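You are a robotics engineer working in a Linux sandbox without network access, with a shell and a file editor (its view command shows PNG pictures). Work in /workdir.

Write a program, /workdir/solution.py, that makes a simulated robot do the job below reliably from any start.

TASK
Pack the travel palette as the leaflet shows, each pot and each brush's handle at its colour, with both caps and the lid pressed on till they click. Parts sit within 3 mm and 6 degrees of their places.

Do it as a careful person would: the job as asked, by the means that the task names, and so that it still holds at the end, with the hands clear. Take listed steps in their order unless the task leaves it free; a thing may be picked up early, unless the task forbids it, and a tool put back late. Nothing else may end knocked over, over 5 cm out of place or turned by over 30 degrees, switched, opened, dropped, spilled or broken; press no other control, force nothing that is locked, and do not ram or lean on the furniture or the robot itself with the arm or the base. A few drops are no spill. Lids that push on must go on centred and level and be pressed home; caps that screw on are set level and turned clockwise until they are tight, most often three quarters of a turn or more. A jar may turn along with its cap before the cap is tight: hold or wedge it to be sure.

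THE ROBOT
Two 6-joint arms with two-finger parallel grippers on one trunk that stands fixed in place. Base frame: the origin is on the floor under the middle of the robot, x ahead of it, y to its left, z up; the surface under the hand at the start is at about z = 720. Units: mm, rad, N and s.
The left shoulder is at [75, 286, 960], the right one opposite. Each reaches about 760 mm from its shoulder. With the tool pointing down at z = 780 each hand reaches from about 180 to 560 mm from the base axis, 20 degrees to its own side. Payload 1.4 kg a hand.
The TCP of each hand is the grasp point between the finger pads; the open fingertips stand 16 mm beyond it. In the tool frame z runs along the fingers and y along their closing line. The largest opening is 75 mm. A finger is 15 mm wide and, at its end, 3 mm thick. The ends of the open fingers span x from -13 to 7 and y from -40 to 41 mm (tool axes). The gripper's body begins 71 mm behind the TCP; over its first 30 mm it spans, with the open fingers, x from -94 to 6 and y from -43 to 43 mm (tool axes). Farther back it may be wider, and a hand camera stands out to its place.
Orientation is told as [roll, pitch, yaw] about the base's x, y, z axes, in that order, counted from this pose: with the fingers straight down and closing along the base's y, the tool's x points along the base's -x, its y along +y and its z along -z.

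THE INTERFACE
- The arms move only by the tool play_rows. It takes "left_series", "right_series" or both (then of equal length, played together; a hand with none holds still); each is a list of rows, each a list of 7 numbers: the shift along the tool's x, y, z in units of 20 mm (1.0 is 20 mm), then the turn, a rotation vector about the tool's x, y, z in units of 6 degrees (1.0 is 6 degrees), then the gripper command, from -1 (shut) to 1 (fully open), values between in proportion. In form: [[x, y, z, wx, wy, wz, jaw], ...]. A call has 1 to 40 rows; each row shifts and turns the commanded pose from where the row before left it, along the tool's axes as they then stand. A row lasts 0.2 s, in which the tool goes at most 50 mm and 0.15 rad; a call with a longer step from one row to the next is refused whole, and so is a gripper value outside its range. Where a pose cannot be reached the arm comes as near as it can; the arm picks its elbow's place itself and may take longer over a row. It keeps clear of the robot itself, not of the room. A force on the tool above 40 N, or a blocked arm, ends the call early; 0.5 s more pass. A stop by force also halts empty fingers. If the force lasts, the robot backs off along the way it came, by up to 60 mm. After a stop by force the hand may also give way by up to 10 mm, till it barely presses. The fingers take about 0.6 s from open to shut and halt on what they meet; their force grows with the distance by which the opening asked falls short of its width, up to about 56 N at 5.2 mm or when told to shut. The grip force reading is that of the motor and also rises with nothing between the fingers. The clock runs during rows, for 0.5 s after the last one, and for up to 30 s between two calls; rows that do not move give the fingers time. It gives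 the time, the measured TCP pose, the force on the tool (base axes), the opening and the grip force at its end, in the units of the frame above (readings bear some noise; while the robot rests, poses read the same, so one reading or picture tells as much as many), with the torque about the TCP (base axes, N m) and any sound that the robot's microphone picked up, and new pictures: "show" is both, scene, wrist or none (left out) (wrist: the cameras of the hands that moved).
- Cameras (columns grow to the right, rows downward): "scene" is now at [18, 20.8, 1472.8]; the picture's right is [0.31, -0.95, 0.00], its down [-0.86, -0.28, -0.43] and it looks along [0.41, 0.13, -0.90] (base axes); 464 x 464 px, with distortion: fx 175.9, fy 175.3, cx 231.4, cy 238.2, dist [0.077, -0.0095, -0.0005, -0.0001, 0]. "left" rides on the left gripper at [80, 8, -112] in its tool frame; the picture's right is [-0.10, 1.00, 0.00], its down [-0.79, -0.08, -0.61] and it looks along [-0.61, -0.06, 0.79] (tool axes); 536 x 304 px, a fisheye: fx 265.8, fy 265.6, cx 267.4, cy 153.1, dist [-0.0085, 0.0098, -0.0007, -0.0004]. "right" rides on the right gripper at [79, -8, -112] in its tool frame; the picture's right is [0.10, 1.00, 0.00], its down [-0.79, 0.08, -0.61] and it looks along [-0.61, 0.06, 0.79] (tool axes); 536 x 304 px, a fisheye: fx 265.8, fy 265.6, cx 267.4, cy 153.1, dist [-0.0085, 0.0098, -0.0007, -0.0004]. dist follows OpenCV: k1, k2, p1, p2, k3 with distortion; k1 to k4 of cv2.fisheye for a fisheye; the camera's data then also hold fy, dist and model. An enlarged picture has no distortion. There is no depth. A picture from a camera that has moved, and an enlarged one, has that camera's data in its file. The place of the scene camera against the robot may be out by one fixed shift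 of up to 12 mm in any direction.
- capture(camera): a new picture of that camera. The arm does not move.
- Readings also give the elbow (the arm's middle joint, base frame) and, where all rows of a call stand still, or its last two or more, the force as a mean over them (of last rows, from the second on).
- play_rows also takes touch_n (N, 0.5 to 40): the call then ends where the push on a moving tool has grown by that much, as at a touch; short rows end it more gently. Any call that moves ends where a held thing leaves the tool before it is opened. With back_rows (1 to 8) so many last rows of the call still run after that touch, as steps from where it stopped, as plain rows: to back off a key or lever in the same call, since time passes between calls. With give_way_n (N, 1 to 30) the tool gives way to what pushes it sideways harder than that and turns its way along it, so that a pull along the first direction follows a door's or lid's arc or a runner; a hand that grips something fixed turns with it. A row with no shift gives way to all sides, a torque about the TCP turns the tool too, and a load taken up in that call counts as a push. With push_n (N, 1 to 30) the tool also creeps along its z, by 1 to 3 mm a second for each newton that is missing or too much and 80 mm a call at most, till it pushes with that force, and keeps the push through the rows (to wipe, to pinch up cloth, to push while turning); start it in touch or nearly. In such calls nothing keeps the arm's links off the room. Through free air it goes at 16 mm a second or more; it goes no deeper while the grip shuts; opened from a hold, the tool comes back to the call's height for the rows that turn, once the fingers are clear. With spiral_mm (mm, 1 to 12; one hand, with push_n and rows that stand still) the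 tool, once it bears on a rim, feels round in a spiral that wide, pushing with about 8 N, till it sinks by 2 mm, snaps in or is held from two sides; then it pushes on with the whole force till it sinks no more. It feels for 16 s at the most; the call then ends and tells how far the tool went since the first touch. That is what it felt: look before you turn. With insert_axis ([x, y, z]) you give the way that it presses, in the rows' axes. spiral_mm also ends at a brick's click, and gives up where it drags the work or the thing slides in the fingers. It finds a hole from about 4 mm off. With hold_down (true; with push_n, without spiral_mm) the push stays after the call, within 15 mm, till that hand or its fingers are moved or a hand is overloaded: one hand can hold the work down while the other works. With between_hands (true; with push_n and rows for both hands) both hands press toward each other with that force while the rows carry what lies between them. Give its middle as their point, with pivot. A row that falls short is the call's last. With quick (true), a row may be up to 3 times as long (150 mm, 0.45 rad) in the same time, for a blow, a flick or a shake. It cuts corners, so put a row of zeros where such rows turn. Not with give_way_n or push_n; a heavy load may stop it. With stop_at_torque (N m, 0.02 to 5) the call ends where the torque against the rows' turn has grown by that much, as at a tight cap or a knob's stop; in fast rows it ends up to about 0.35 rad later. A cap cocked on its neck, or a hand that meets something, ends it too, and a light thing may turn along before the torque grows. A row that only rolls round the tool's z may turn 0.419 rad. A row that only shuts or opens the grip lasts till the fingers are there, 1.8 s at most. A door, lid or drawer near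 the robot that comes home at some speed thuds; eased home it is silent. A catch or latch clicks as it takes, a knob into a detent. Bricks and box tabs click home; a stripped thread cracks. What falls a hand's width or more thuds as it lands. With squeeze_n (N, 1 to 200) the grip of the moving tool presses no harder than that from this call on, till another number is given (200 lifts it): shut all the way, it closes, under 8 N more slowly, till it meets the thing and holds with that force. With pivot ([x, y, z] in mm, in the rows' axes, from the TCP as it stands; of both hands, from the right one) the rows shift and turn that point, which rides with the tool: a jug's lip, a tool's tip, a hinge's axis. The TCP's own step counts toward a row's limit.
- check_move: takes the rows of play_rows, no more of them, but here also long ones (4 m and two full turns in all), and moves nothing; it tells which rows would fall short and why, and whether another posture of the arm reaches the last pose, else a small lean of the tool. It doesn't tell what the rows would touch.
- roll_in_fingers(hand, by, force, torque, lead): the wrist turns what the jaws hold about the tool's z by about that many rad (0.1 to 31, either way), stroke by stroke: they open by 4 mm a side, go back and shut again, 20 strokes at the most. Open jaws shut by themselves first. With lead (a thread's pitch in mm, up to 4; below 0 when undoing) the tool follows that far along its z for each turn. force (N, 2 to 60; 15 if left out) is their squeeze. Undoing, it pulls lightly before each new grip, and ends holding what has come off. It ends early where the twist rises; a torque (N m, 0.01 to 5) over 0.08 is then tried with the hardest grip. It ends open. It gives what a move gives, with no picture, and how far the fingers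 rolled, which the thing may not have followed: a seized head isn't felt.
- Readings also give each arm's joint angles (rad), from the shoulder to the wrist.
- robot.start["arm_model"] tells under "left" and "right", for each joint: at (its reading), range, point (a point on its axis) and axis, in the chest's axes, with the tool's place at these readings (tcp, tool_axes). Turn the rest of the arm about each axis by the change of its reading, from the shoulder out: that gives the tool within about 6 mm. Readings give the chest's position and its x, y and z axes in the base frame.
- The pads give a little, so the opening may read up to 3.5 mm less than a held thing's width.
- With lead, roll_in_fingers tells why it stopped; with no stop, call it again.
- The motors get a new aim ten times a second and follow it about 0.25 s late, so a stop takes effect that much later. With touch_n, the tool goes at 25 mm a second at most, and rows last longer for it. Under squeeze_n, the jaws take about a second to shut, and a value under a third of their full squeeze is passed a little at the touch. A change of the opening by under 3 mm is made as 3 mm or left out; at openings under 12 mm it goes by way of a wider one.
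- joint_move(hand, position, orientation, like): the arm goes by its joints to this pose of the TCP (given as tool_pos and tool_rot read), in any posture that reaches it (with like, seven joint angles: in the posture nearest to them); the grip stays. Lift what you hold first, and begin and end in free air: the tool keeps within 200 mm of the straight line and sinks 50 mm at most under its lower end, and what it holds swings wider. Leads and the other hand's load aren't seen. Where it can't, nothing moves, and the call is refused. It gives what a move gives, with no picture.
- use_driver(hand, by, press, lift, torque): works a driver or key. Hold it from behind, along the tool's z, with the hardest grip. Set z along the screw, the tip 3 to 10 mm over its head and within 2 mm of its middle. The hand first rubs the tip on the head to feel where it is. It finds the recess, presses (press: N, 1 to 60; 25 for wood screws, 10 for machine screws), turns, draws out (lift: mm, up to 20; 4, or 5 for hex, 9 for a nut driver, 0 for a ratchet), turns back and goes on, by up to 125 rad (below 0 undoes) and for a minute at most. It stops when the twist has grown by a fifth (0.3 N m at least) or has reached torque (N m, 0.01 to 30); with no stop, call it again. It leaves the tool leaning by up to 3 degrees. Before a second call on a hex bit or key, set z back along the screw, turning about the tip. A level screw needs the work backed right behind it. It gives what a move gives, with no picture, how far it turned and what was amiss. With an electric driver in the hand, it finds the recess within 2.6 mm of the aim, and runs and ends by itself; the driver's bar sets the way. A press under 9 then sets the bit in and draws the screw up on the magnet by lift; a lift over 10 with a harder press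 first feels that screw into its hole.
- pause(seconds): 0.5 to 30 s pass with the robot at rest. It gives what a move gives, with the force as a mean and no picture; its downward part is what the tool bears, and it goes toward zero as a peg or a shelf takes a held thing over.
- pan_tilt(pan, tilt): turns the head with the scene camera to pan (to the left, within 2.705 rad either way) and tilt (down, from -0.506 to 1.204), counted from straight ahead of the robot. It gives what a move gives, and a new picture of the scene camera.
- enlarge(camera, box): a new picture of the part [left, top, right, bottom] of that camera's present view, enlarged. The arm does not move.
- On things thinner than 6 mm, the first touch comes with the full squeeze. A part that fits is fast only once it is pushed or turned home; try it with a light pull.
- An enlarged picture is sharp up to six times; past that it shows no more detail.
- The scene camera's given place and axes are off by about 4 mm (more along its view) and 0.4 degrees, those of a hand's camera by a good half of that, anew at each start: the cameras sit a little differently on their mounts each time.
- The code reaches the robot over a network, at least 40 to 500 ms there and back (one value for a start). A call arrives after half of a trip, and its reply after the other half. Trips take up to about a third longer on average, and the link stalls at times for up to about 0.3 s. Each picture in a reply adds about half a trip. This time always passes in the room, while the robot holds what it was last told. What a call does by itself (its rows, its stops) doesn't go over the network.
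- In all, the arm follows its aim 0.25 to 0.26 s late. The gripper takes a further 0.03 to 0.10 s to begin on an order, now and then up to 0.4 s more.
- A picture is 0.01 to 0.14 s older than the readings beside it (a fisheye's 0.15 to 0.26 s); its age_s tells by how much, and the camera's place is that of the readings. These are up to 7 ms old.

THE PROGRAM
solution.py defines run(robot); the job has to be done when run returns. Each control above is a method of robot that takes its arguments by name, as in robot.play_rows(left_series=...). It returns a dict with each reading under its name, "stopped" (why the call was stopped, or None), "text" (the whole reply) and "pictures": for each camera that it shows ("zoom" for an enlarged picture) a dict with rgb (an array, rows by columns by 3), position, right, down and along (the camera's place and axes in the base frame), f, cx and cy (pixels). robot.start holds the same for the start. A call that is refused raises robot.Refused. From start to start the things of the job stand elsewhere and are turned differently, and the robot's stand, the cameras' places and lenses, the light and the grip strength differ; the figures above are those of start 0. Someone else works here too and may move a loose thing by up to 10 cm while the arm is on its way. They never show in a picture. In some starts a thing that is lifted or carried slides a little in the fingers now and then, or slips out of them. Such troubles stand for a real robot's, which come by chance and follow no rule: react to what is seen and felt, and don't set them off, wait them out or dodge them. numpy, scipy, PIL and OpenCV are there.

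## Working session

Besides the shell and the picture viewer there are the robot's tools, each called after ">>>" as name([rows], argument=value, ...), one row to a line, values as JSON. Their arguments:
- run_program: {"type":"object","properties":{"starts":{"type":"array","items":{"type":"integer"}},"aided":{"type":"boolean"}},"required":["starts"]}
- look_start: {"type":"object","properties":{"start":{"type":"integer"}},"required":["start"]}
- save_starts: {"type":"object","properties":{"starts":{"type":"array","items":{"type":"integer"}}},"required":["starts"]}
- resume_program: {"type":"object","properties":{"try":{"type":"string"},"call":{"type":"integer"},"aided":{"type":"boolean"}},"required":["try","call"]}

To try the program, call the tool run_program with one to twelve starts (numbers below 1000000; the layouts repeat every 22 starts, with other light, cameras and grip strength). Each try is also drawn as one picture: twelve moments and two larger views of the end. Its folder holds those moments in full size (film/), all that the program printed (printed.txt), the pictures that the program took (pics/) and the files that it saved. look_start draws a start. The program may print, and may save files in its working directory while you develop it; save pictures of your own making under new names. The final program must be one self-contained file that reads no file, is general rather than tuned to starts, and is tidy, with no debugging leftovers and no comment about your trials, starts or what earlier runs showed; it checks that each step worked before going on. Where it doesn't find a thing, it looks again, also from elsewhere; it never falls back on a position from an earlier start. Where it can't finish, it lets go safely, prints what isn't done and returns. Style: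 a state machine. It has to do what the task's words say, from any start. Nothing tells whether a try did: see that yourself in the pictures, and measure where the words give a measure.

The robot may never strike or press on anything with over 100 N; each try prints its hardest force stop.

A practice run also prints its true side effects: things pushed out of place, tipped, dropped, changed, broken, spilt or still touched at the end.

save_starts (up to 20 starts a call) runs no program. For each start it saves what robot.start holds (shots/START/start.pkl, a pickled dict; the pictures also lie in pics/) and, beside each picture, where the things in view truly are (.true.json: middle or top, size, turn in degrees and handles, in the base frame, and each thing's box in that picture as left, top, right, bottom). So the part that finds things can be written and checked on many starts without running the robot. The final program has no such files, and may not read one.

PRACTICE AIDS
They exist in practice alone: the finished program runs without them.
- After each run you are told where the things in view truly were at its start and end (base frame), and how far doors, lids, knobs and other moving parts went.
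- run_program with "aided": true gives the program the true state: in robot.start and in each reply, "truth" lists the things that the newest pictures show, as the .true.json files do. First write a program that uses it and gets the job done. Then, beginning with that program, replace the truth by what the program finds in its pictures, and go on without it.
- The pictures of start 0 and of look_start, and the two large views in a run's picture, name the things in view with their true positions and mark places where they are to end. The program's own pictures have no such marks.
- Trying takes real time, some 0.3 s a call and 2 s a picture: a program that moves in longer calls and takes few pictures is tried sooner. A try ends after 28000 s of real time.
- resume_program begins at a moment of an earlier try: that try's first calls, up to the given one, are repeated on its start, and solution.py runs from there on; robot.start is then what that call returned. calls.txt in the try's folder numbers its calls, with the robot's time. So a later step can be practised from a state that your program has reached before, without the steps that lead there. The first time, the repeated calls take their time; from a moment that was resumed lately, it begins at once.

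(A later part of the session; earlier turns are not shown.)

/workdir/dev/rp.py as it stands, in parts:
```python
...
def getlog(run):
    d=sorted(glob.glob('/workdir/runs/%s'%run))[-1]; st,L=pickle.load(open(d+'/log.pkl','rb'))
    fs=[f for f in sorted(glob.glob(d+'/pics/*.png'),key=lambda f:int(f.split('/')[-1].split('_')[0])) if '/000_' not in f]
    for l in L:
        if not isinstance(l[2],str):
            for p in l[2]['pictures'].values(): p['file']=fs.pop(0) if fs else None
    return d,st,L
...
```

```bash
cd /workdir/dev; cat src/z_debug.py 2>/dev/null || cat z_debug.py; cat build.sh; cat sn.py; cat ed.py; cat rp.py; cat a5.py; ls; ls /workdir; ls /workdir/runs 2>/dev/null | tail -20
```

```text
# ======== development wrapper
import pickle, time, traceback
np.set_printoptions(precision=1, suppress=True, linewidth=220)
_LOG = []
class _Spy:
    def __init__(s, robot): s._r = robot; s.start = robot.start; s.Refused = robot.Refused; s.n = 0; s.t = 0; s.truth = {}
    def __getattr__(s, name):
        f = getattr(s._r, name)
        def call(**k):
            s.n += 1
            try: r = f(**k)
            except s.Refused as e:
                _LOG.append((name, k, str(e))); raise
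            c = dict(r); c['pictures'] = {a: {**b, 'rgb': int(b['rgb'].sum())} for a, b in (r.get('pictures') or {}).items()}
            _LOG.append((name, k, c)); s.t = r.get('time_s', s.t)
            s.truth.update({t['name']: t for t in r.get('truth') or []})
            odd = {a: b for a, b in r.items() if b and ('sound' in a or 'hear' in a or a == 'stopped')}
            if odd: print('   #%d' % s.n, odd)
            return r
        return call
def _yp(P): return '%d/%d' % (np.degrees(np.arctan2(-P.R[0, 1], P.R[1, 1])), np.degrees(np.arcsin(-P.R[2, 0])))
def _d(v): return np.r_[v[:3], np.degrees(v[3:])]
def _wrap(name, after, cls=None):
    cls = cls or Packer; f = getattr(cls, name)
    def g(self, *a, **k):
        r = f(self, *a, **k); after(self, r, *a); return r
    g.__name__ = name; setattr(cls, name, g)
def _plan(P, r):
    m = P.move
    if m and P.part: print('#%d %.0fs PLAN %s %s %s>%s %s' % (P.robot.n, P.robot.t, P.part.name, m.arm.hand, _yp(m.source @ m.grip), _yp(m.place @ m.grip), 'final' if m.final else m.place.p))
_wrap('choose', _plan)
_wrap('survey', lambda P, r: print('#%d SURVEY tray' % P.robot.n, P.tray.p, 'lost', [p.name for p in P.parts if p.lost], 'packed', sum(p.packed for p in P.parts)))
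_wrap('grasp', lambda P, r: print('  #%d grasp open %.1f' % (P.robot.n, P.arm.opening), _d(P.held - P.move.grip.inv)))
_wrap('inspect', lambda P, r: print('  #%d inspect' % P.robot.n, int(r), 'held', _d(P.held - P.move.grip.inv), 'to go', _d(P.aim() - P.arm.tool), 'misfit %.1f' % P.misfit()))
_wrap('seek', lambda P, r: print('#%d SEEK' % P.robot.n, P.part.name, r.__name__))
_wrap('lift_again', lambda P, r: print('  #%d AGAIN' % P.robot.n, P.part.name))
_wrap('set_tray', lambda P, r, a: print('  #%d TRAY' % P.robot.n, P.tray.p))
def _ver(P, r):
    p = P.part
    if P.move.final: print('  #%d VERIFY %s %s' % (P.robot.n, p.name, 'ok' if p.packed else 'NOT'), _d(p.pose - aligned(p, P.goal(p), p.pose)))
_wrap('verify', _ver)
_FIT = {}
_wrap('sight', lambda P, r, *a: _FIT.update(f=r))
_wrap('anchor', lambda P, r, *a: _FIT.update(a=r))
_tr = Packer.track
def _track(P, *a):
    b = P.part.pose; r = _tr(P, *a); f = _FIT['f']
    print('  #%d track' % P.robot.n, 'A%d' % _FIT['a'], *(('s%.2f c%.2f' % (f.support, f.colour), P.part.pose.p - (b.p if b else 0), 'z%.1f tilt%.0f' % (P.part.pose.p[2], np.degrees(angle_between(P.part.pose.axis, Z)))) if r else ('NONE',)))
    return r
Packer.track = _track
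_l = Arm.lower
def _lower(s, h):
    b = s.tool; aim = PK.aim() if PK.held is not None else b; g = _l(s, h)
    print('  #%d lower from' % s.robot.n, (aim - b)[:2], 'to', _d(aim - s.tool)[[0, 1, 3, 4, 5]], 'gap %.1f F %.1f' % (g, s.push)); return g
Arm.lower = _lower
_pr = Arm.press
def _press(s):
    b = s.tool; r = _pr(s); print('  #%d press' % s.robot.n, r, _d(s.tool - b), 'F %.1f' % s.push); return r
Arm.press = _press
_SNAP = []
def _pp(P): return None if P is None else (P.p.copy(), P.R.copy())
_lk = Arm.look
def _look(s, *a, **k):
    v = _lk(s, *a, **k); P = PK; m = P.move
    _SNAP.append(dict(n=s.robot.n, hand=s.hand, tool=_pp(s.tool), mount=_pp(s.mount), opening=s.opening, balance=s.balance, calibrated=s.calibrated, q=s.q, lash=s.lash, reading=_pp(s.reading),
        errors=s.errors.copy(), doubt=s.doubt.astype('f4'), parts=[(_pp(p.pose), p.packed, p.clicked, p.lost) for p in P.parts], part=P.parts.index(P.part) if P.part else None, held=_pp(P.held), tray=_pp(P.tray), board=_pp(P.board),
        move=m and (_pp(m.grip), _pp(m.source), _pp(m.place), m.final), where=[f.name for f in traceback.extract_stack()[-7:-1] if f.name not in ('g', '_track')], truth={a: dict(b) for a, b in s.robot.truth.items() if 'shirt' not in a}))
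    return v
Arm.look = _look
def _main(P): P.run()
def run(robot):
    import sys, io
    global PK
    spy = _Spy(robot); t0 = time.process_time(); live = 'FAKE' not in globals(); out = sys.stdout
    if live: sys.stdout = io.StringIO()
    try:
        PK = Packer(spy); _main(PK)
        if live: PK.head.look(PK.tray, TRAY_AREA)
    except Exception: print('CRASH', traceback.format_exc())
    print('END calls %d time %.0f cpu %.0f packed %d' % (spy.n, spy.t, time.process_time() - t0, sum(p.packed for p in PK.parts)))
    if live:
        text, sys.stdout = sys.stdout.getvalue(), out
        open('debug.txt', 'w').write(text); pickle.dump(_SNAP, open('snap.pkl', 'wb')); pickle.dump((dict(robot.start), _LOG), open('log.pkl', 'wb'))
        print('\n'.join([l[:110] for l in text.splitlines() if l[:5] in ('Troub', 'CRASH', 'END c', 'Not d')][-6:]))
#!/bin/bash
cd /workdir/dev
if [ "$1" = final ]; then cat src/*.py > ../solution.py; else cat src/*.py z_debug.py $@ > ../solution.py; fi
python -m py_compile ../solution.py && wc -l ../solution.py
"""Rebuild wrist views from snap.pkl (v2) for offline tests."""
from lib import *
from rp import getlog,dec
class FR:
    class Refused(Exception): pass
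    def __init__(s,st): s.start=st
    def enlarge(s,**k): return {'pictures':{'zoom':s.pic}}
_C={}
def load(run):
    if run not in _C:
        d,st,L=getlog(run); _C[run]=(st,L,{s['n']:s for s in pickle.load(open(d+'/snap.pkl','rb'))})
    return _C[run]
def PP(x): return None if x is None else Pose(*x)
def state(run,n):
    st,L,S=load(run); s=S[n]; fr=FR(st); P=Packer(fr); P.board=PP(s['board']); P.set_tray(PP(s['tray']))
    for p,x in zip(P.parts,s['parts']): p.pose=PP(x[0]); p.packed,p.clicked,p.lost=x[1:]
    P.part=None if s['part'] is None else P.parts[s['part']]; P.held=PP(s['held'])
    P.arm=arm=P.arms[s['hand']=='right']; arm.mount=PP(s['mount']); arm.opening=s['opening']; arm.balance=s['balance']; arm.calibrated=s['calibrated']
    if s['move']: P.move=Move(arm,*map(PP,s['move'][:3]),s['move'][3])
    arm.q=s['q']; arm.lash=s['lash']; arm.take_joints(arm.q); arm.errors=s['errors'].copy(); arm.doubt=s['doubt'].astype(float); arm.take_joints=lambda *a: None
    fr.pic=dec(L[n-1][2])['pictures']['zoom']
    return P,arm,arm.look(BEYOND),s
def draw(view,part,pose,im=None,col=(255,0,0),k=1):
    im=big(view,k,1.2) if im is None else im
    pts=(TRAY_EDGES if part is None else part.shape.edges)(pose,view.pose.p)[0]; return dots(im,view.project(pts[view.shows(pts)]),col,k,6)
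def truth_of(s,part):
    for k,t in s['truth'].items():
        if k==part.name or (part.kind=='lid' and 'lid' in k): return t
def show(items,cols=3,scale=1):
    """items: (run,n); draws the expected part (red) and tray (green)"""
    ims=[]
    for run,n in items:
        P,arm,v,s=state(run,n); im=draw(v,None,P.tray,col=(0,255,0))
        if P.part and P.part.pose: draw(v,P.part,arm.tool@P.held if P.held else P.part.pose,im)
        ims.append(lab(im,'%s #%d'%(run,n)))
    mont(ims,cols,'m.png',scale=scale)
if __name__=='__main__':
    show([(sys.argv[1],int(n)) for n in sys.argv[2:]],cols=min(3,len(sys.argv)-2))
def sub(f,a,b):
    f='/workdir/dev/src/'+f if '/' not in f else f
    s=open(f).read(); assert s.count(a)==1,(f,a,s.count(a)); open(f,'w').write(s.replace(a,b))
"""replay(run, upto): re-runs a try's own solution.py on its logged replies; returns its globals."""
import glob,pickle,cv2,numpy as np,io,contextlib,sys
from mont import mont,lab
class Stop(BaseException): pass
def getlog(run):
    d=sorted(glob.glob('/workdir/runs/%s'%run))[-1]; st,L=pickle.load(open(d+'/log.pkl','rb'))
    fs=[f for f in sorted(glob.glob(d+'/pics/*.png'),key=lambda f:int(f.split('/')[-1].split('_')[0])) if '/000_' not in f]
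    for l in L:
        if not isinstance(l[2],str):
            for p in l[2]['pictures'].values(): p['file']=fs.pop(0) if fs else None
    return d,st,L
def rd(b):
    im=np.ascontiguousarray(cv2.imread(b['file'])[:,:,::-1]); assert int(im.sum())==b['rgb'],b['file']; return im
def dec(c):
    c=dict(c); c['pictures']={a:{**b,'rgb':rd(b)} for a,b in c['pictures'].items()}; return c
class Fake:
    replay=1
    class Refused(Exception): pass
    def __init__(s,st,L,upto): s.start=st; s.L=L; s.i=0; s.upto=upto
    def __getattr__(s,name):
        def call(**k):
            if s.i>=min(s.upto,len(s.L)): raise Stop
            n,_,c=s.L[s.i]; s.i+=1
            if n!=name: print('DIVERGED at',s.i,n,name,file=sys.stderr); raise Stop
            if isinstance(c,str): raise s.Refused(c)
            return dec(c)
        return call
def replay(run,upto=10**9,hook=None,quiet=True,new=False):
    d,st,L=getlog(run); G={'__name__':'sol'}
    src=''.join(open(f).read() for f in sorted(glob.glob('/workdir/dev/src/*.py'))+['/workdir/dev/z_debug.py']) if new else open(d+'/solution.py').read()
    import types; m=types.ModuleType('sol'); sys.modules['sol']=m; G=m.__dict__
    exec(compile(src,'sol','exec'),G); G['VIEWS']={}; f=Fake(st,L,upto); init=G['View'].__init__
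    def vi(s,*a,**k): init(s,*a,**k); s.n=f.i; G['VIEWS'][f.i]=s; [G['VIEWS'].pop(k) for k in list(G['VIEWS'])[:-4]]
    G['View'].__init__=vi; G['FAKE']=f
    if hook: hook(G)
    try:
        with contextlib.redirect_stdout(io.StringIO() if quiet else sys.stdout): G['run'](f)
    except Stop: pass
    return G
def dots(im,px,col=(255,0,0),k=2,r=8):
    for u in px:
        if np.abs(u).max()<1e4: cv2.circle(im,tuple(((u*k+(k-1)/2)*8).astype(int)),r,col,-1,cv2.LINE_AA,3)
    return im
def big(v,k=2,gain=1.3): return cv2.resize(np.clip(v.raw*gain,0,255).astype(np.uint8),None,fx=k,fy=k,interpolation=cv2.INTER_CUBIC)
def pics(run,ns,cols=3,scale=1,gain=1.2):
    d,st,L=getlog(run); mont([lab(list(dec(L[n-1][2])['pictures'].values())[0]['rgb'],str(n)) for n in ns],cols,'m.png',scale=scale,gain=gain)
def looks(run): return [i+1 for i,l in enumerate(getlog(run)[2]) if l[0]=='enlarge']
from rp import *
import sys
np.set_printoptions(precision=1,suppress=True,linewidth=200)
def moved(run,thr=1.5):
    d,st,L=getlog(run); last={}
    for i,(n,k,r) in enumerate(L):
        if isinstance(r,str): continue
        ch=[]
        for t in r.get('truth') or []:
            c=np.array(t['centre']); 
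            if t['name'] in last and np.linalg.norm(c-last[t['name']])>thr and 'shirt' not in t['name']: ch.append('%s%s'%(t['name'].replace(' pot','')[-10:],(c-last[t['name']]).astype(int)))
            last[t['name']]=c
        if ch: yield i+1,ch
if __name__=='__main__':
    for n,ch in moved(sys.argv[1]):
        if n>int(sys.argv[2]): print(n,*ch)
P.pkl
P2.pkl
a1.py
a2.py
a3.py
a4.py
a5.py
anch.pkl
base.py
build.sh
bundle.py
cal010.pkl
cam.py
e1.py
e10.py
e11.py
e12.py
e13.py
e14.py
e15.py
e16.py
e17.py
e18.py
e19.py
e2.py
e20.py
e21.py
e22.py
e3.py
e4.py
e5.py
e6.py
e7.py
e8.py
e9.py
ed.py
kfit.py
kfit2.py
lib.py
mksnap.py
mont.py
poses.pkl
poses.py
rp.py
sn.py
src
src_v1
t1.py
t10.py
t11.py
t2.py
t3.py
t4.py
t5.py
t6.py
t7.py
t8.py
t9.py
x1.py
x2.py
z_debug.py
__pycache__
dev
pics
runs
shots
solution.py
start0
tab.py
012_start8
012_start9
013_start0
013_start1
013_start10
013_start13
013_start19
013_start20
013_start4
013_start5
013_start7
013_start8
014_start13
015_start13
016_start1
016_start11
016_start13
016_start20
016_start4
016_start5
```

```bash
cd /workdir; sed -n 1,200p runs/016_start13/debug.txt | cut -c1-170 | sed -n 18,75p
```

```text
  #58 grasp open 34.2 [ 0.2  0.  -0.8 -0.1  0.2 -0.2]
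  #60 inspect 1 held [ 0.3  0.1 -0.9 -0.1  0.3 -0.2] to go [  1.    0.7 -29.9   0.3  -0.2  -0.1] misfit 1.4
  #65 inspect 1 held [ 0.4  0.1 -1.2 -0.   0.4 -0.2] to go [  0.7  -0.3 -13.9   0.2  -0.2  -0.2] misfit 0.9
  #72 lower from [ 0.7 -0.3] to [ 0.5 -0.8 -0.  -0.  -0.1] gap 1.9 F 1.8
  #79 track A1 s0.66 c0.43 [-0.5 -0.5 -0. ] z751.6 tilt0
  #79 VERIFY sap green pot ok [-0.5 -0.5 -0.  -0.   0.  -0. ]
#79 138s PLAN lamp black pot right -59/0>36/0 [275.2  47.5 747.2]
  #81 track A0 s0.89 c0.62 [-1.7 -0.4 -0. ] z747.2 tilt0
  #84 track A0 s0.96 c0.52 [ 0.2 -0.7 -0. ] z747.2 tilt0
  #87 lower from [0. 0.] to [ 0.3 -0.4  0.   0.1 -0. ] gap 0.4 F 1.2
  #88 grasp open 34.0 [-1.5  0.  -4.   0.  -0.3 -0. ]
  #90 inspect 1 held [-0.5  0.1 -4.5  0.2  0.7 -0. ] to go [ -1.3   0.8 -30.7   0.9  -0.7   0.3] misfit 1.7
  #97 lower from [1.1 1.1] to [ 0.8  0.7 -0.1  0.1 -0.1] gap 7.4 F 1.7
  #103 track A1 s0.89 c0.49 [ 0.5 -0.4 -0. ] z747.2 tilt0
#104 189s PLAN lamp black pot left -11/-4>12/-5 final
#113 206s PLAN lamp black pot left 0/-9>12/-10 final
  #115 track A1 s0.91 c0.64 [-0.2  0.1  0. ] z747.2 tilt0
  #118 track A1 s0.83 c0.62 [-0.  0.  0.] z747.2 tilt0
  #122 lower from [0. 0.] to [0.2 1.  0.3 0.2 0.1] gap 0.0 F 0.4
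  #123 grasp open 33.6 [-0.3  0.  -0.3  0.  -0.1 -0.2]
  #125 inspect 1 held [-0.3 -0.1 -0.5  0.1  0.  -0.2] to go [ 15.3  -2.7 -27.4  -0.   -1.5  -0.5] misfit 16.4
  #127 inspect 1 held [ 1.9  0.1 -4.8  0.2 -9.1 -0.1] to go [ 10.1   1.1 -29.2  -1.9   8.6  -0.4] misfit 11.8
  #132 inspect 1 held [ 2.3  0.1 -5.4  0.3 -9.  -0.1] to go [ 2.4 -1.3 -6.6  1.7  6.2 -0.9] misfit 4.1
  #136 inspect 1 held [ 2.4  0.1 -5.7  0.3 -9.1 -0.1] to go [ 3.1 -0.9 -6.1  1.7  6.8  0.3] misfit 4.6
  #140 inspect 1 held [ 3.9  0.2 -6.7  0.4 -6.4 -0.1] to go [ 3.9 -0.6 -7.1  2.4  4.3 -0.2] misfit 5.0
  #144 inspect 1 held [ 3.9  0.2 -6.7  0.4 -6.4 -0.1] to go [ 4.3 -0.4 -6.9  1.1  4.4  0. ] misfit 5.3
  #149 lower from [ 5.  -1.4] to [ 3.9 -0.7  1.2  4.5 -0. ] gap 9.2 F 2.2
  #153 inspect 1 held [ 2.8  0.2 -5.9  0.4 -8.1 -0.1] to go [  4.7  -0.7 -26.9   0.7   6.1   0. ] misfit 6.0
  #153 AGAIN lamp black pot
  #158 inspect 1 held [ 2.3  0.2 -5.6  0.3 -9.2 -0.1] to go [  5.1  -0.3 -15.3   1.5   6.3  -0.4] misfit 6.4
  #162 inspect 1 held [ 1.9  0.2 -5.4  0.4 -9.9 -0.1] to go [  4.6  -0.6 -14.9   1.7   7.   -0.2] misfit 6.0
  #166 inspect 1 held [  0.8   0.2  -4.9   0.4 -12.3  -0.1] to go [  4.1  -0.7 -14.3   1.3   9.2   0. ] misfit 5.8
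  #170 inspect 1 held [  0.7   0.2  -4.7   0.4 -12.2  -0. ] to go [-0.  -2.1 -5.3  2.4  9.8 -0.1] misfit 4.9
  #175 lower from [-0.5 -1. ] to [ 1.3 -1.7  2.1  9.8  0. ] gap 6.9 F 4.9
  #179 inspect 1 held [  0.7   0.2  -4.7   0.4 -12.2  -0. ] to go [ -2.2  -0.4 -23.2   2.4  11.1   0.1] misfit 7.7
  #179 AGAIN lamp black pot
  #184 inspect 1 held [  0.7   0.2  -4.8   0.4 -12.2  -0. ] to go [ 1.9 -1.7 -5.   2.3  9.7 -0.7] misfit 4.3
  #188 inspect 1 held [  0.7   0.2  -4.9   0.5 -12.3  -0. ] to go [ 2.  -1.6 -5.2  2.5  9.9 -0.2] misfit 4.4
  #192 inspect 1 held [  0.7   0.2  -4.9   0.5 -12.3  -0. ] to go [ 2.2 -1.5 -5.1  2.3 10.   0.1] misfit 4.4
  #196 inspect 1 held [  0.7   0.2  -5.    0.5 -12.3  -0. ] to go [ 2.6 -1.5 -5.2  2.4  9.8 -0.2] misfit 4.9
  #201 lower from [ 3.  -1.3] to [ 4.  -1.4  2.3  9.5 -0.2] gap 6.9 F 2.6
  #206 inspect 1 held [  0.8   0.2  -5.    0.5 -12.3  -0. ] to go [ -4.6  -0.3 -28.    2.7  11.   -0.2] misfit 10.1
  #206 AGAIN lamp black pot
  #211 inspect 1 held [  0.7   0.2  -5.1   0.5 -12.3  -0. ] to go [-0.3 -1.4 -5.2  2.4  9.5 -0.3] misfit 4.9
  #215 inspect 1 held [  0.8   0.2  -5.1   0.5 -12.3  -0. ] to go [-0.2 -1.3 -5.1  2.2  9.7  0.1] misfit 4.9
  #219 inspect 1 held [  0.8   0.2  -5.2   0.5 -12.3  -0. ] to go [-0.  -1.4 -5.1  2.2  9.9  0.1] misfit 4.8
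  #223 inspect 1 held [  0.8   0.2  -5.2   0.5 -12.3  -0. ] to go [-0.  -1.3 -5.2  2.2  9.8 -0.1] misfit 4.7
  #229 lower from [-2.6  0.8] to [ 0.7  0.6  2.5  9.7 -0.2] gap 5.7 F 1.4
  #236 track A1 s0.90 c0.77 [ 1.  -0.9 -0. ] z751.6 tilt0
  #236 VERIFY lamp black pot ok [-0.5 -0.9 -0.   0.  -0.   0. ]
#237 379s PLAN cobalt blue pot right 12/0>36/0 [275.1  -2.5 747.2]
  #239 track A0 s0.78 c0.73 [-0.5  0.2 -0. ] z747.2 tilt0
  #242 track A0 s0.86 c0.69 [ 0.4  0.2 -0. ] z747.2 tilt0
  #245 lower from [0. 0.] to [-0.5 -0.1  0.   0.   0. ] gap 0.6 F 0.1
  #246 grasp open 32.5 [-0.7  0.  -0.4  0.  -0.1 -0.2]
  #248 inspect 1 held [-0.7  0.1 -0.4  0.2  0.3 -0.2] to go [ -3.1  -5.1 -30.1  -0.2   0.3  -0.3] misfit 6.3
  #255 lower from [0.4 1.3] to [ 0.3  0.2  0.2 -0.1  0. ] gap 7.2 F 3.6
  #260 track A1 s0.86 c0.70 [ 1.7  1.8 -0. ] z747.2 tilt0
```

```bash
cd /workdir; grep -n "PLAN blue pot cap" runs/016_start20/debug.txt; awk '/PLAN blue pot cap/{f=1} f' runs/016_start20/debug.txt | cut -c1-170 | head -120
```

```text
127:#382 560s PLAN blue pot cap right -23/-39>36/-19 [225.3 -49.2 734.7]
129:#385 570s PLAN blue pot cap left 0/-23>-48/-25 final
175:#557 760s PLAN blue pot cap right -21/-24>-24/-38 [225.3 -49.2 738.2]
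179:#562 780s PLAN blue pot cap right -11/-19>-24/-33 [225.3 -49.2 738.2]
186:#576 823s PLAN blue pot cap right -11/-24>-24/-38 [225.3 -49.2 738.2]
194:#605 870s PLAN blue pot cap left 35/-14>-24/-15 final
#382 560s PLAN blue pot cap right -23/-39>36/-19 [225.3 -49.2 734.7]
  #384 track A0 s0.97 c0.85 [ 2.3 -5.9 -9.3] z731.4 tilt1
#385 570s PLAN blue pot cap left 0/-23>-48/-25 final
  #387 track A0 s0.92 c0.84 [-0.4  4.7  6.3] z737.7 tilt2
  #390 track A0 s0.82 c0.79 [-0.   0.4 -1.1] z736.6 tilt1
  #395 lower from [0. 0.] to [ 1.2 -2.5 -0.1 -0.1 -0.2] gap -1.1 F 0.9
  #396 grasp open 34.2 [ 0.7 -0.  -2.5  0.  -0.1 -0. ]
  #398 inspect 1 held [ 1.2  0.2 -1.3  0.  -0.   0. ] to go [  0.7  -1.2 -31.5  -0.    0.    0.3] misfit 1.4
  #403 inspect 1 held [ 0.8  0.4 -0.7  0.1 -0.   0. ] to go [  3.4  -3.4 -15.4  -1.1  -1.1   0.2] misfit 5.3
  #407 inspect 1 held [ 0.9  0.5 -0.6  0.1 -0.   0. ] to go [  1.1  -1.4 -11.6  -0.5  -0.3   0.2] misfit 2.0
  #409 inspect 1 held [ 0.9  0.4 -0.7  0.  -0.   0. ] to go [  0.3  -0.7 -12.9  -0.3  -0.2   0.1] misfit 0.9
  #413 lower from [ 0.3 -0.7] to [ 1.2 -2.  -0.7 -0.4 -0. ] gap 9.2 F 3.4
  #417 inspect 1 held [ 0.7  0.4 -0.5  0.   0.  -0. ] to go [  2.7  -2.9 -29.7  -0.7  -1.2   0.1] misfit 4.4
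  #417 AGAIN blue pot cap
  #422 inspect 1 held [ 0.6  0.4 -0.4  0.   0.  -0. ] to go [  1.8  -1.9 -15.6  -0.6  -0.5   0.2] misfit 2.9
  #426 inspect 1 held [ 0.6  0.4 -0.3 -0.   0.  -0. ] to go [  2.4  -2.5 -15.3  -0.8  -1.    0.5] misfit 4.0
  #430 inspect 1 held [ 0.1  0.5  0.1 -0.  -2.  -0. ] to go [  2.9  -2.7 -14.5   0.6   0.4   0.2] misfit 3.9
  #433 inspect 1 held [ 0.4  0.4  0.  -0.  -2.1 -0. ] to go [ -0.1   0.6 -12.4  -0.2  -0.   -0.2] misfit 0.6
  #437 lower from [-0.1  0.6] to [ 1.2 -1.8 -1.  -0.6  0. ] gap 7.9 F 1.5
  #442 inspect 1 held [ 0.2  0.4  0.1 -0.1 -2.  -0. ] to go [  0.5  -2.6 -30.5  -1.   -1.2   0.5] misfit 3.2
  #442 AGAIN blue pot cap
  #447 inspect 1 held [ 0.4  0.3  0.  -0.1 -2.  -0.1] to go [  0.2  -0.1 -14.7  -0.1  -0.2   0.2] misfit 0.4
  #450 lower from [ 0.2 -0.1] to [ 1.1 -2.7 -1.2 -0.7  0.3] gap 14.4 F 3.9
  #455 inspect 1 held [ 0.3  0.3  0.1 -0.1 -2.  -0.1] to go [ -3.9  -2.9 -38.9  -1.3  -0.9   0.5] misfit 5.1
  #455 AGAIN blue pot cap
  #460 inspect 1 held [ 0.2  0.4  0.2 -0.1 -2.  -0.1] to go [  0.8  -0.7 -13.4  -0.3  -0.4   0.3] misfit 1.3
  #464 inspect 1 held [ 0.2  0.5  0.2 -0.1 -2.  -0.1] to go [  1.2  -0.8 -13.1  -0.3  -0.6   0.3] misfit 1.7
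  #468 inspect 1 held [ 0.2  0.5  0.1 -0.1 -2.  -0. ] to go [  1.4  -0.8 -13.   -0.2  -0.4   0.3] misfit 1.8
  #472 inspect 1 held [ 0.3  0.6 -0.1 -0.1 -2.3 -0. ] to go [  1.4  -0.9 -13.2  -0.   -0.3   0.1] misfit 1.8
  #479 lower from [ 1.  -0.9] to [ 0.2 -2.1 -0.7 -0.3  0.3] gap 7.2 F 4.4
  #484 press False [  0.4  -0.8 -14.6  -0.7   0.2   0.4] F 31.9
  #492 inspect 1 held [ 1.8  0.4 -3.6 -0.1 -3.6 -0.1] to go [ -1.6  -4.4 -31.   -0.1  -0.4   0.1] misfit 4.7
  #492 AGAIN blue pot cap
  #497 inspect 1 held [ 2.1  0.4 -3.9 -0.1 -2.4 -0.1] to go [  1.4  -0.1 -14.2  -1.   -1.1   0.3] misfit 1.7
  #501 inspect 1 held [ 2.1  0.4 -3.9 -0.1 -2.4 -0. ] to go [  3.   -0.9 -12.   -0.2  -0.7   0. ] misfit 3.3
  #504 inspect 1 held [ 2.1  0.4 -3.9 -0.  -2.4 -0. ] to go [  0.6  -0.4 -12.5   0.1  -0.2  -0.1] misfit 0.8
  #508 lower from [ 0.6 -0.4] to [ 2.  -1.4 -0.3 -0.4 -0. ] gap 8.7 F 4.1
  #512 inspect 1 held [ 2.2  0.3 -4.  -0.  -1.7 -0. ] to go [  1.5  -3.7 -28.8  -1.   -1.    0.1] misfit 4.3
  #512 AGAIN blue pot cap
  #517 inspect 1 held [ 2.4  0.4 -4.2 -0.  -1.7 -0. ] to go [  0.9  -0.8 -16.2  -0.2  -0.3   0.4] misfit 1.4
  #521 inspect 1 held [ 2.4  0.3 -4.2 -0.  -1.7 -0. ] to go [  3.3  -2.  -15.8  -0.6  -1.2   0.4] misfit 4.3
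  #525 inspect 1 held [ 2.4  0.3 -4.2 -0.  -1.7 -0. ] to go [  4.7  -2.6 -15.5  -1.1  -1.1   0.3] misfit 5.8
  #529 inspect 1 held [ 2.3  0.3 -4.1 -0.  -1.6 -0. ] to go [  2.8  -2.  -15.5  -0.7  -1.2   0.4] misfit 3.9
  #535 lower from [ 1.4 -2.2] to [ 2.1 -3.2 -0.8 -0.6  0.2] gap 8.8 F 2.9
Trouble in lift_again: the blue pot cap doesn't go into its place
  #543 inspect 0 held [ 2.4  0.2 -3.9  0.  -1.6 -0. ] to go [  1.8  -0.4 -28.   -0.   -0.1   0.3] misfit 2.0
  #549 lower from [-1.1  1.6] to [-1.3  2.7  0.3  0.2  0.1] gap 9.6 F 3.6
  #556 track A0 s0.94 c0.83 [ 0.6 -1.7 -2.3] z734.3 tilt27
#557 760s PLAN blue pot cap right -21/-24>-24/-38 [225.3 -49.2 738.2]
  #559 track A0 s0.97 c0.76 [-0.4 -3.1 -0.4] z734.0 tilt21
  #562 track A0 s0.98 c0.79 [ 0.7 -0.8 -0.7] z733.3 tilt25
#562 SEEK blue pot cap choose
#562 780s PLAN blue pot cap right -11/-19>-24/-33 [225.3 -49.2 738.2]
  #564 track A0 s0.94 c0.85 [ 0.5  1.6 -2.5] z730.8 tilt26
  #567 track A0 NONE
Trouble in grasp: the blue pot cap isn't between the fingers
#574 SURVEY tray [365.3 280.4 729. ] lost [] packed 9
  #576 track A0 s0.98 c0.76 [ 2.3 -5.2 -7.4] z733.2 tilt25
#576 SEEK blue pot cap choose
#576 823s PLAN blue pot cap right -11/-24>-24/-38 [225.3 -49.2 738.2]
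  #578 track A0 s0.94 c0.86 [ 1.2  0.1 -3. ] z730.2 tilt26
  #581 track A0 s0.94 c0.80 [-0.6  0.3  0. ] z730.3 tilt30
  #586 lower from [0. 0.] to [ 1.4 -0.1  0.2 -0.2 -0.1] gap -0.5 F 0.5
  #587 grasp open 34.2 [-0.5 -0.  -0.7 -0.1  0.1  0.1]
  #589 inspect 0 held [-0.8 -0.1 -0.  -0.  -2.3  0.1] to go [  2.9   0.8 -30.8   1.1   2.   -0. ] misfit 2.9
  #597 lower from [-0.7  0.3] to [ 0.2  0.6  0.5 -0.7  0.3] gap 3.7 F 6.3
  #604 track A0 s1.00 c0.84 [-1.1 -1.6 -3.5] z734.7 tilt0
#605 870s PLAN blue pot cap left 35/-14>-24/-15 final
  #607 track A0 s1.00 c0.82 [0.1 2.8 0. ] z734.7 tilt0
  #610 track A0 s0.96 c0.83 [ 0.6 -0.  -0. ] z734.7 tilt0
  #615 lower from [0. 0.] to [ 0.3 -0.6 -0.1 -0.1 -0. ] gap -0.7 F 0.6
  #616 grasp open 33.6 [-0.2  0.  -0.6  0.  -0.1 -0. ]
  #618 inspect 1 held [ 1.1 -0.2 -0.7  0.  -0.3 -0. ] to go [ -0.2   1.3 -29.3   0.2   0.2  -0.1] misfit 1.4
  #621 inspect 1 held [ 1.2 -0.1 -1.  -0.  -0.5 -0. ] to go [  0.5   0.1 -14.1   0.    0.3   0.2] misfit 0.5
  #625 lower from [0.5 0.1] to [ 1.7 -0.5  0.1 -0.1  0.2] gap 8.2 F 2.6
  #630 inspect 1 held [ 1.2 -0.2 -1.  -0.  -0.7 -0. ] to go [  0.8  -0.1 -29.2   0.1  -0.1   0.3] misfit 0.9
  #630 AGAIN blue pot cap
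  #634 inspect 1 held [ 1.3 -0.1 -1.1 -0.  -0.8 -0. ] to go [  0.3   0.1 -12.7  -0.    0.1  -0. ] misfit 0.3
  #640 lower from [0.3 0.1] to [-1.1 -0.4 -0.   0.3  0.3] gap 2.0 F 2.5
   #643 {'heard': 'snap'}
  #643 press True [ 2.  -1.8 -6.6 -0.6  0.3 -0.1] F 21.8
  #649 track A1 s0.77 c0.91 [ 1.   0.4 -0. ] z764.2 tilt0
  #649 VERIFY blue pot cap ok [ 1.   0.4 -0.   0.  -0.   0. ]
#649 927s PLAN short flat brush left 0/0>0/0 final
  #651 track A0 s0.91 c0.30 [-15.4   0.9  -0. ] z749.2 tilt90
#651 932s PLAN short flat brush left 0/0>0/0 final
  #653 track A0 s0.95 c0.35 [ 1.7 -1.   0. ] z749.2 tilt90
  #656 track A0 s0.91 c0.45 [ 1.1 -0.5 -0. ] z749.2 tilt90
  #658 lower from [0. 0.] to [ 0.8 -0.7 -0.2 -0.3 -0. ] gap 0.3 F -0.4
  #659 grasp open 10.1 [-0.3 -0.  -0.3 -0.2  0.   0. ]
  #661 inspect 1 held [-0.  -0.1 -0.3 -0.2  0.1 -0.2] to go [ -2.5   1.7 -30.9  -0.1   0.1  -0.3] misfit 3.3
  #666 inspect 1 held [ 1.2 -0.2  0.5 -0.2 -2.2  0. ] to go [  2.9  -0.  -10.9  -0.1   2.2   0.4] misfit 2.6
  #668 inspect 1 held [ 1.2 -0.3  0.6 -0.2 -2.2  0. ] to go [ -0.3   0.2 -12.7  -0.1   0.3  -0.1] misfit 0.5
  #675 lower from [-0.3  0.2] to [-0.5 -0.1 -0.1  0.2 -0.1] gap 0.2 F 0.0
  #681 track A1 s0.96 c0.47 [3.9 0.5 0.2] z748.2 tilt90
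  #681 VERIFY short flat brush NOT [3.9 0.5 0.2 0.  0.  0.2]
  #683 track A1 s0.97 c0.30 [-4.5 -1.4 -6.9] z741.3 tilt86
#683 SEEK short flat brush choose
  #685 track A1 s1.00 c0.35 [ 0.5 -0.3 -1.8] z739.5 tilt84
#685 SEEK short flat brush choose
  #687 track A1 s1.00 c0.37 [ 0.  -0.1 -0.5] z739.0 tilt83
#687 SEEK short flat brush choose
  #689 track A1 s0.98 c0.36 [-0.  -0.  -0.1] z738.9 tilt83
#689 SEEK short flat brush choose
  #691 track A1 s1.00 c0.35 [-0.   0.   0.1] z739.0 tilt82
#691 SEEK short flat brush choose
  #693 track A1 s0.99 c0.35 [ 0.  -0.  -0.3] z738.7 tilt82
#693 SEEK short flat brush choose
  #695 track A1 s1.00 c0.37 [-0. -0. -0.] z738.7 tilt82
#695 SEEK short flat brush choose
  #697 track A1 s0.99 c0.35 [-0.   0.   0.1] z738.7 tilt82
#697 SEEK short flat brush choose
  #699 track A1 s1.00 c0.33 [-0.  0.  0.] z738.8 tilt82
#699 SEEK short flat brush choose
  #701 track A1 s1.00 c0.33 [0.  0.  0.1] z738.8 tilt82
#701 SEEK short flat brush choose
  #703 track A1 s1.00 c0.36 [ 0. -0. -0.] z738.8 tilt82
#703 SEEK short flat brush choose
  #705 track A1 s1.00 c0.35 [-0. -0. -0.] z738.7 tilt82
#705 SEEK short flat brush choose
```

```bash
cd /workdir/dev; cat lib.py; cat > a6.py <<'E'
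from rp import *
import sys
np.set_printoptions(precision=1,suppress=True,linewidth=220)
run,a,b,hand=sys.argv[1],int(sys.argv[2]),int(sys.argv[3]),sys.argv[4]
d,st,L=getlog(run)
for i in range(a-1,b):
    n,k,r=L[i]
    if isinstance(r,str): print(i+1,n,r); continue
    if n=='enlarge':
        print(i+1,n,[(t['name'][-10:],np.array(t['centre'])) for t in r.get('truth') or [] if any(w in t['name'] for w in sys.argv[5:])]); continue
    if hand+'_series' not in k: print(i+1,n,'other'); continue
    print(i+1,len(k[hand+'_series']),np.array(r[hand+'_tool_pos']),np.degrees(r[hand+'_tool_rot']),'F',np.array(r[hand+'_contact_force']),'q',np.round(r[hand+'_joint angles'],3).tolist(),r[hand+'_opening'],r['stopped'] or '')
E
python a6.py 016_start13 113 153 left "lamp" palette; python sn.py 016_start13 118 125 127 132 136 144
```

```text
import glob,pickle,time,sys
exec(''.join(open(f).read() for f in sorted(glob.glob('/workdir/dev/src/*.py'))))
from mont import *
np.set_printoptions(precision=2,suppress=True,linewidth=200)
R010=[110,111,114,115,116,117,119,120,124,128,129,130]
def dots(im,px,col=(255,0,0),k=2,r=8):
    for u in px:
        if np.abs(u).max()<1e4: cv2.circle(im,tuple(((u*k+(k-1)/2)*8).astype(int)),r,col,-1,cv2.LINE_AA,3)
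    return im
def big(v,k=2,gain=1.3): return cv2.resize(np.clip(v.raw*gain,0,255).astype(np.uint8),None,fx=k,fy=k,interpolation=cv2.INTER_CUBIC)
def tool(r,h): return Pose(r[h+'_tool_pos'],Rotation.from_euler('xyz',r[h+'_tool_rot']).as_matrix()@TOOL_DOWN)
113 enlarge [(' black pot', array([276.,  60., 747.])), ('alette lid', array([415., 395., 753.])), ('lette tray', array([415.,  80., 742.])), ('ette board', array([415.,  80., 735.]))]
114 9 [271.4  45.3 803.8] [-3.3  6.9 -0.5] F [-1.   1.1  0.4] q [0.728, 0.581, 0.0, 1.833, 0.778, 1.449, 0.721] 49.0 
115 enlarge [(' black pot', array([276.,  60., 747.])), ('alette lid', array([415., 395., 753.])), ('lette tray', array([415.,  80., 742.])), ('ette board', array([415.,  80., 735.]))]
116 2 [272.8  40.1 796.6] [-4.   6.4 -0.1] F [0.8 0.5 0.4] q [0.735, 0.599, 0.0, 1.836, 0.744, 1.445, 0.735] 49.0 
117 4 [269.1  41.3 772.1] [-3.9  6.6 -0.1] F [-0.7  1.1  0.8] q [0.738, 0.649, 0.0, 1.873, 0.66, 1.443, 0.738] 49.0 
118 enlarge [(' black pot', array([276.,  60., 747.])), ('alette lid', array([415., 395., 753.])), ('lette tray', array([415.,  80., 742.])), ('ette board', array([415.,  80., 735.]))]
119 3 [268.7  42.6 764.3] [-3.5  7.   0.1] F [-1.   0.4  0.7] q [0.737, 0.672, 0.0, 1.874, 0.646, 1.443, 0.738] 49.0 
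120 2 [271.2  41.7 765.2] [-4.1  6.6 -0.5] F [-0.7  0.1 -0.7] q [0.733, 0.67, 0.0, 1.871, 0.641, 1.442, 0.728] 49.0 
121 2 [271.6  40.5 761.8] [-4.4  6.2 -0.5] F [-0.4  1.   0.4] q [0.735, 0.675, 0.0, 1.878, 0.618, 1.44, 0.728] 49.0 
122 2 [271.2  41.4 760.2] [-4.3  6.4 -0.5] F [-0.3 -0.8  0.4] q [0.735, 0.679, 0.0, 1.878, 0.618, 1.44, 0.728] 49.0 
123 2 [270.4  41.4 760.4] [-4.3  6.7 -0.5] F [-1.7  1.1 -0.8] q [0.733, 0.681, 0.0, 1.878, 0.62, 1.436, 0.726] 33.6 
124 20 [484.9 141.8 792.9] [-2.4  6.3 12.2] F [1.8 1.5 0.8] q [0.278, 1.145, 0.0, 0.833, 1.241, 1.482, 0.489] 33.6 
125 enlarge [(' black pot', array([474., 152., 780.])), ('alette lid', array([415., 395., 753.])), ('lette tray', array([415.,  80., 742.])), ('ette board', array([415.,  80., 735.]))]
126 10 [494.9 136.9 791.1] [-2.6  5.1 11.9] F [ 3.9 -0.3 -0.5] q [0.284, 1.19, 0.0, 0.745, 1.262, 1.489, 0.492] 33.6 
127 enlarge [(' black pot', array([482., 148., 776.])), ('alette lid', array([415., 395., 753.])), ('lette tray', array([415.,  80., 742.])), ('ette board', array([415.,  80., 735.]))]
128 7 [518.3 134.7 776. ] [-6.9  5.5 10.4] F [-4.8  1.2  1.4] q [0.257, 1.428, 0.0, 0.335, 1.414, 1.421, 0.442] 33.6 
129 4 [507.6 136.1 767.7] [-6.   7.9 11.4] F [-1.4 -0.6 -0.9] q [0.257, 1.401, 0.0, 0.433, 1.388, 1.415, 0.457] 33.6 
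130 2 [507.  136.3 768.4] [-5.8  7.8 11.3] F [-1.9  1.3 -0.9] q [0.258, 1.386, 0.0, 0.459, 1.375, 1.421, 0.457] 33.6 
131 2 [507.4 136.2 768.5] [-5.8  7.9 11.2] F [-1.9  0.7 -0.5] q [0.258, 1.4, 0.0, 0.431, 1.389, 1.419, 0.454] 33.6 
132 enlarge [(' black pot', array([488., 148., 753.])), ('alette lid', array([415., 395., 753.])), ('lette tray', array([414.,  78., 742.])), ('ette board', array([415.,  80., 735.]))]
133 2 [506.6 135.6 768.2] [-5.3  7.4 10.6] F [ 6.6 -2.  -1.3] q [0.265, 1.381, 0.0, 0.468, 1.368, 1.433, 0.45] 33.6 
134 2 [505.4 135.2 767.3] [-5.6  7.3  9.9] F [ 3.9 -0.8  0.8] q [0.265, 1.365, 0.0, 0.504, 1.347, 1.428, 0.44] 33.6 
135 2 [505.3 134.8 767.6] [-5.6  7.4 10. ] F [-0.2  0.3 -0.6] q [0.265, 1.365, 0.0, 0.501, 1.349, 1.428, 0.442] 33.6 
136 enlarge [(' black pot', array([488., 148., 752.])), ('alette lid', array([415., 395., 753.])), ('lette tray', array([413.,  78., 742.])), ('ette board', array([415.,  80., 735.]))]
137 2 [505.3 134.9 767.4] [-5.6  7.5 10.3] F [-0.7  1.2 -0.3] q [0.265, 1.367, 0.0, 0.499, 1.351, 1.428, 0.447] 33.6 
138 2 [505.4 135.1 767.2] [-5.8  7.6 10.5] F [ 2.1 -0.1  0.6] q [0.264, 1.367, 0.0, 0.501, 1.349, 1.422, 0.447] 33.6 
139 2 [505.1 135.4 767.1] [-5.8  7.6 10.6] F [ 0.2  0.7 -0.5] q [0.262, 1.36, 0.0, 0.515, 1.342, 1.421, 0.449] 33.6 
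140 enlarge [(' black pot', array([487., 147., 752.])), ('alette lid', array([415., 395., 753.])), ('lette tray', array([413.,  78., 742.])), ('ette board', array([415.,  80., 735.]))]
141 2 [504.7 134.  767.4] [-4.9  7.3 11.1] F [ 0.3  0.1 -0.6] q [0.269, 1.361, 0.0, 0.51, 1.346, 1.438, 0.464] 33.6 
142 2 [505.4 134.2 770.2] [-4.6  7.  10.9] F [ 1.8 -0.1 -1.1] q [0.271, 1.368, 0.0, 0.483, 1.365, 1.443, 0.461] 33.6 
143 2 [503.6 134.5 766.8] [-4.3  7.3 10.8] F [0.8 0.8 0. ] q [0.272, 1.367, 0.0, 0.503, 1.354, 1.447, 0.461] 33.6 
144 enlarge [(' black pot', array([486., 148., 752.])), ('alette lid', array([415., 395., 753.])), ('lette tray', array([412.,  78., 742.])), ('ette board', array([415.,  80., 735.]))]
145 2 [504.4 135.3 767.2] [-4.3  7.3 10.9] F [ 0.3 -0.3 -0.4] q [0.271, 1.368, 0.0, 0.494, 1.36, 1.447, 0.461] 33.6 
146 2 [504.6 136.2 766.9] [-4.3  7.3 11. ] F [0.5 1.  0.7] q [0.269, 1.37, 0.0, 0.492, 1.36, 1.447, 0.461] 33.6 
147 2 [504.3 136.2 766.6] [-4.3  7.3 11. ] F [ 2.1 -0.6  0.5] q [0.269, 1.365, 0.0, 0.504, 1.354, 1.447, 0.461] 33.6 
148 2 [503.8 135.4 766.2] [-4.3  7.4 10.9] F [-5.5  1.3  1. ] q [0.271, 1.37, 0.0, 0.497, 1.356, 1.447, 0.461] 33.6 
149 2 [504.2 135.7 766.3] [-4.3  7.4 10.9] F [1.  0.3 2.2] q [0.271, 1.368, 0.0, 0.497, 1.356, 1.447, 0.461] 33.6 
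150 2 [504.5 135.8 766.9] [-4.3  7.2 10.9] F [-2.   0.6 -0.8] q [0.271, 1.363, 0.0, 0.506, 1.351, 1.447, 0.461] 33.6 
151 2 [504.5 135.8 766.9] [-4.3  7.2 10.9] F [-1.1  0.  -0.8] q [0.271, 1.363, 0.0, 0.506, 1.351, 1.447, 0.461] 33.6 
152 5 [503.3 135.8 788.1] [-4.4  7.1 10.9] F [ 2.9 -1.4 -0.8] q [0.271, 1.325, 0.0, 0.499, 1.395, 1.447, 0.461] 33.6 
153 enlarge [(' black pot', array([485., 148., 773.])), ('alette lid', array([415., 395., 753.])), ('lette tray', array([412.,  78., 742.])), ('ette board', array([415.,  80., 735.]))]
```

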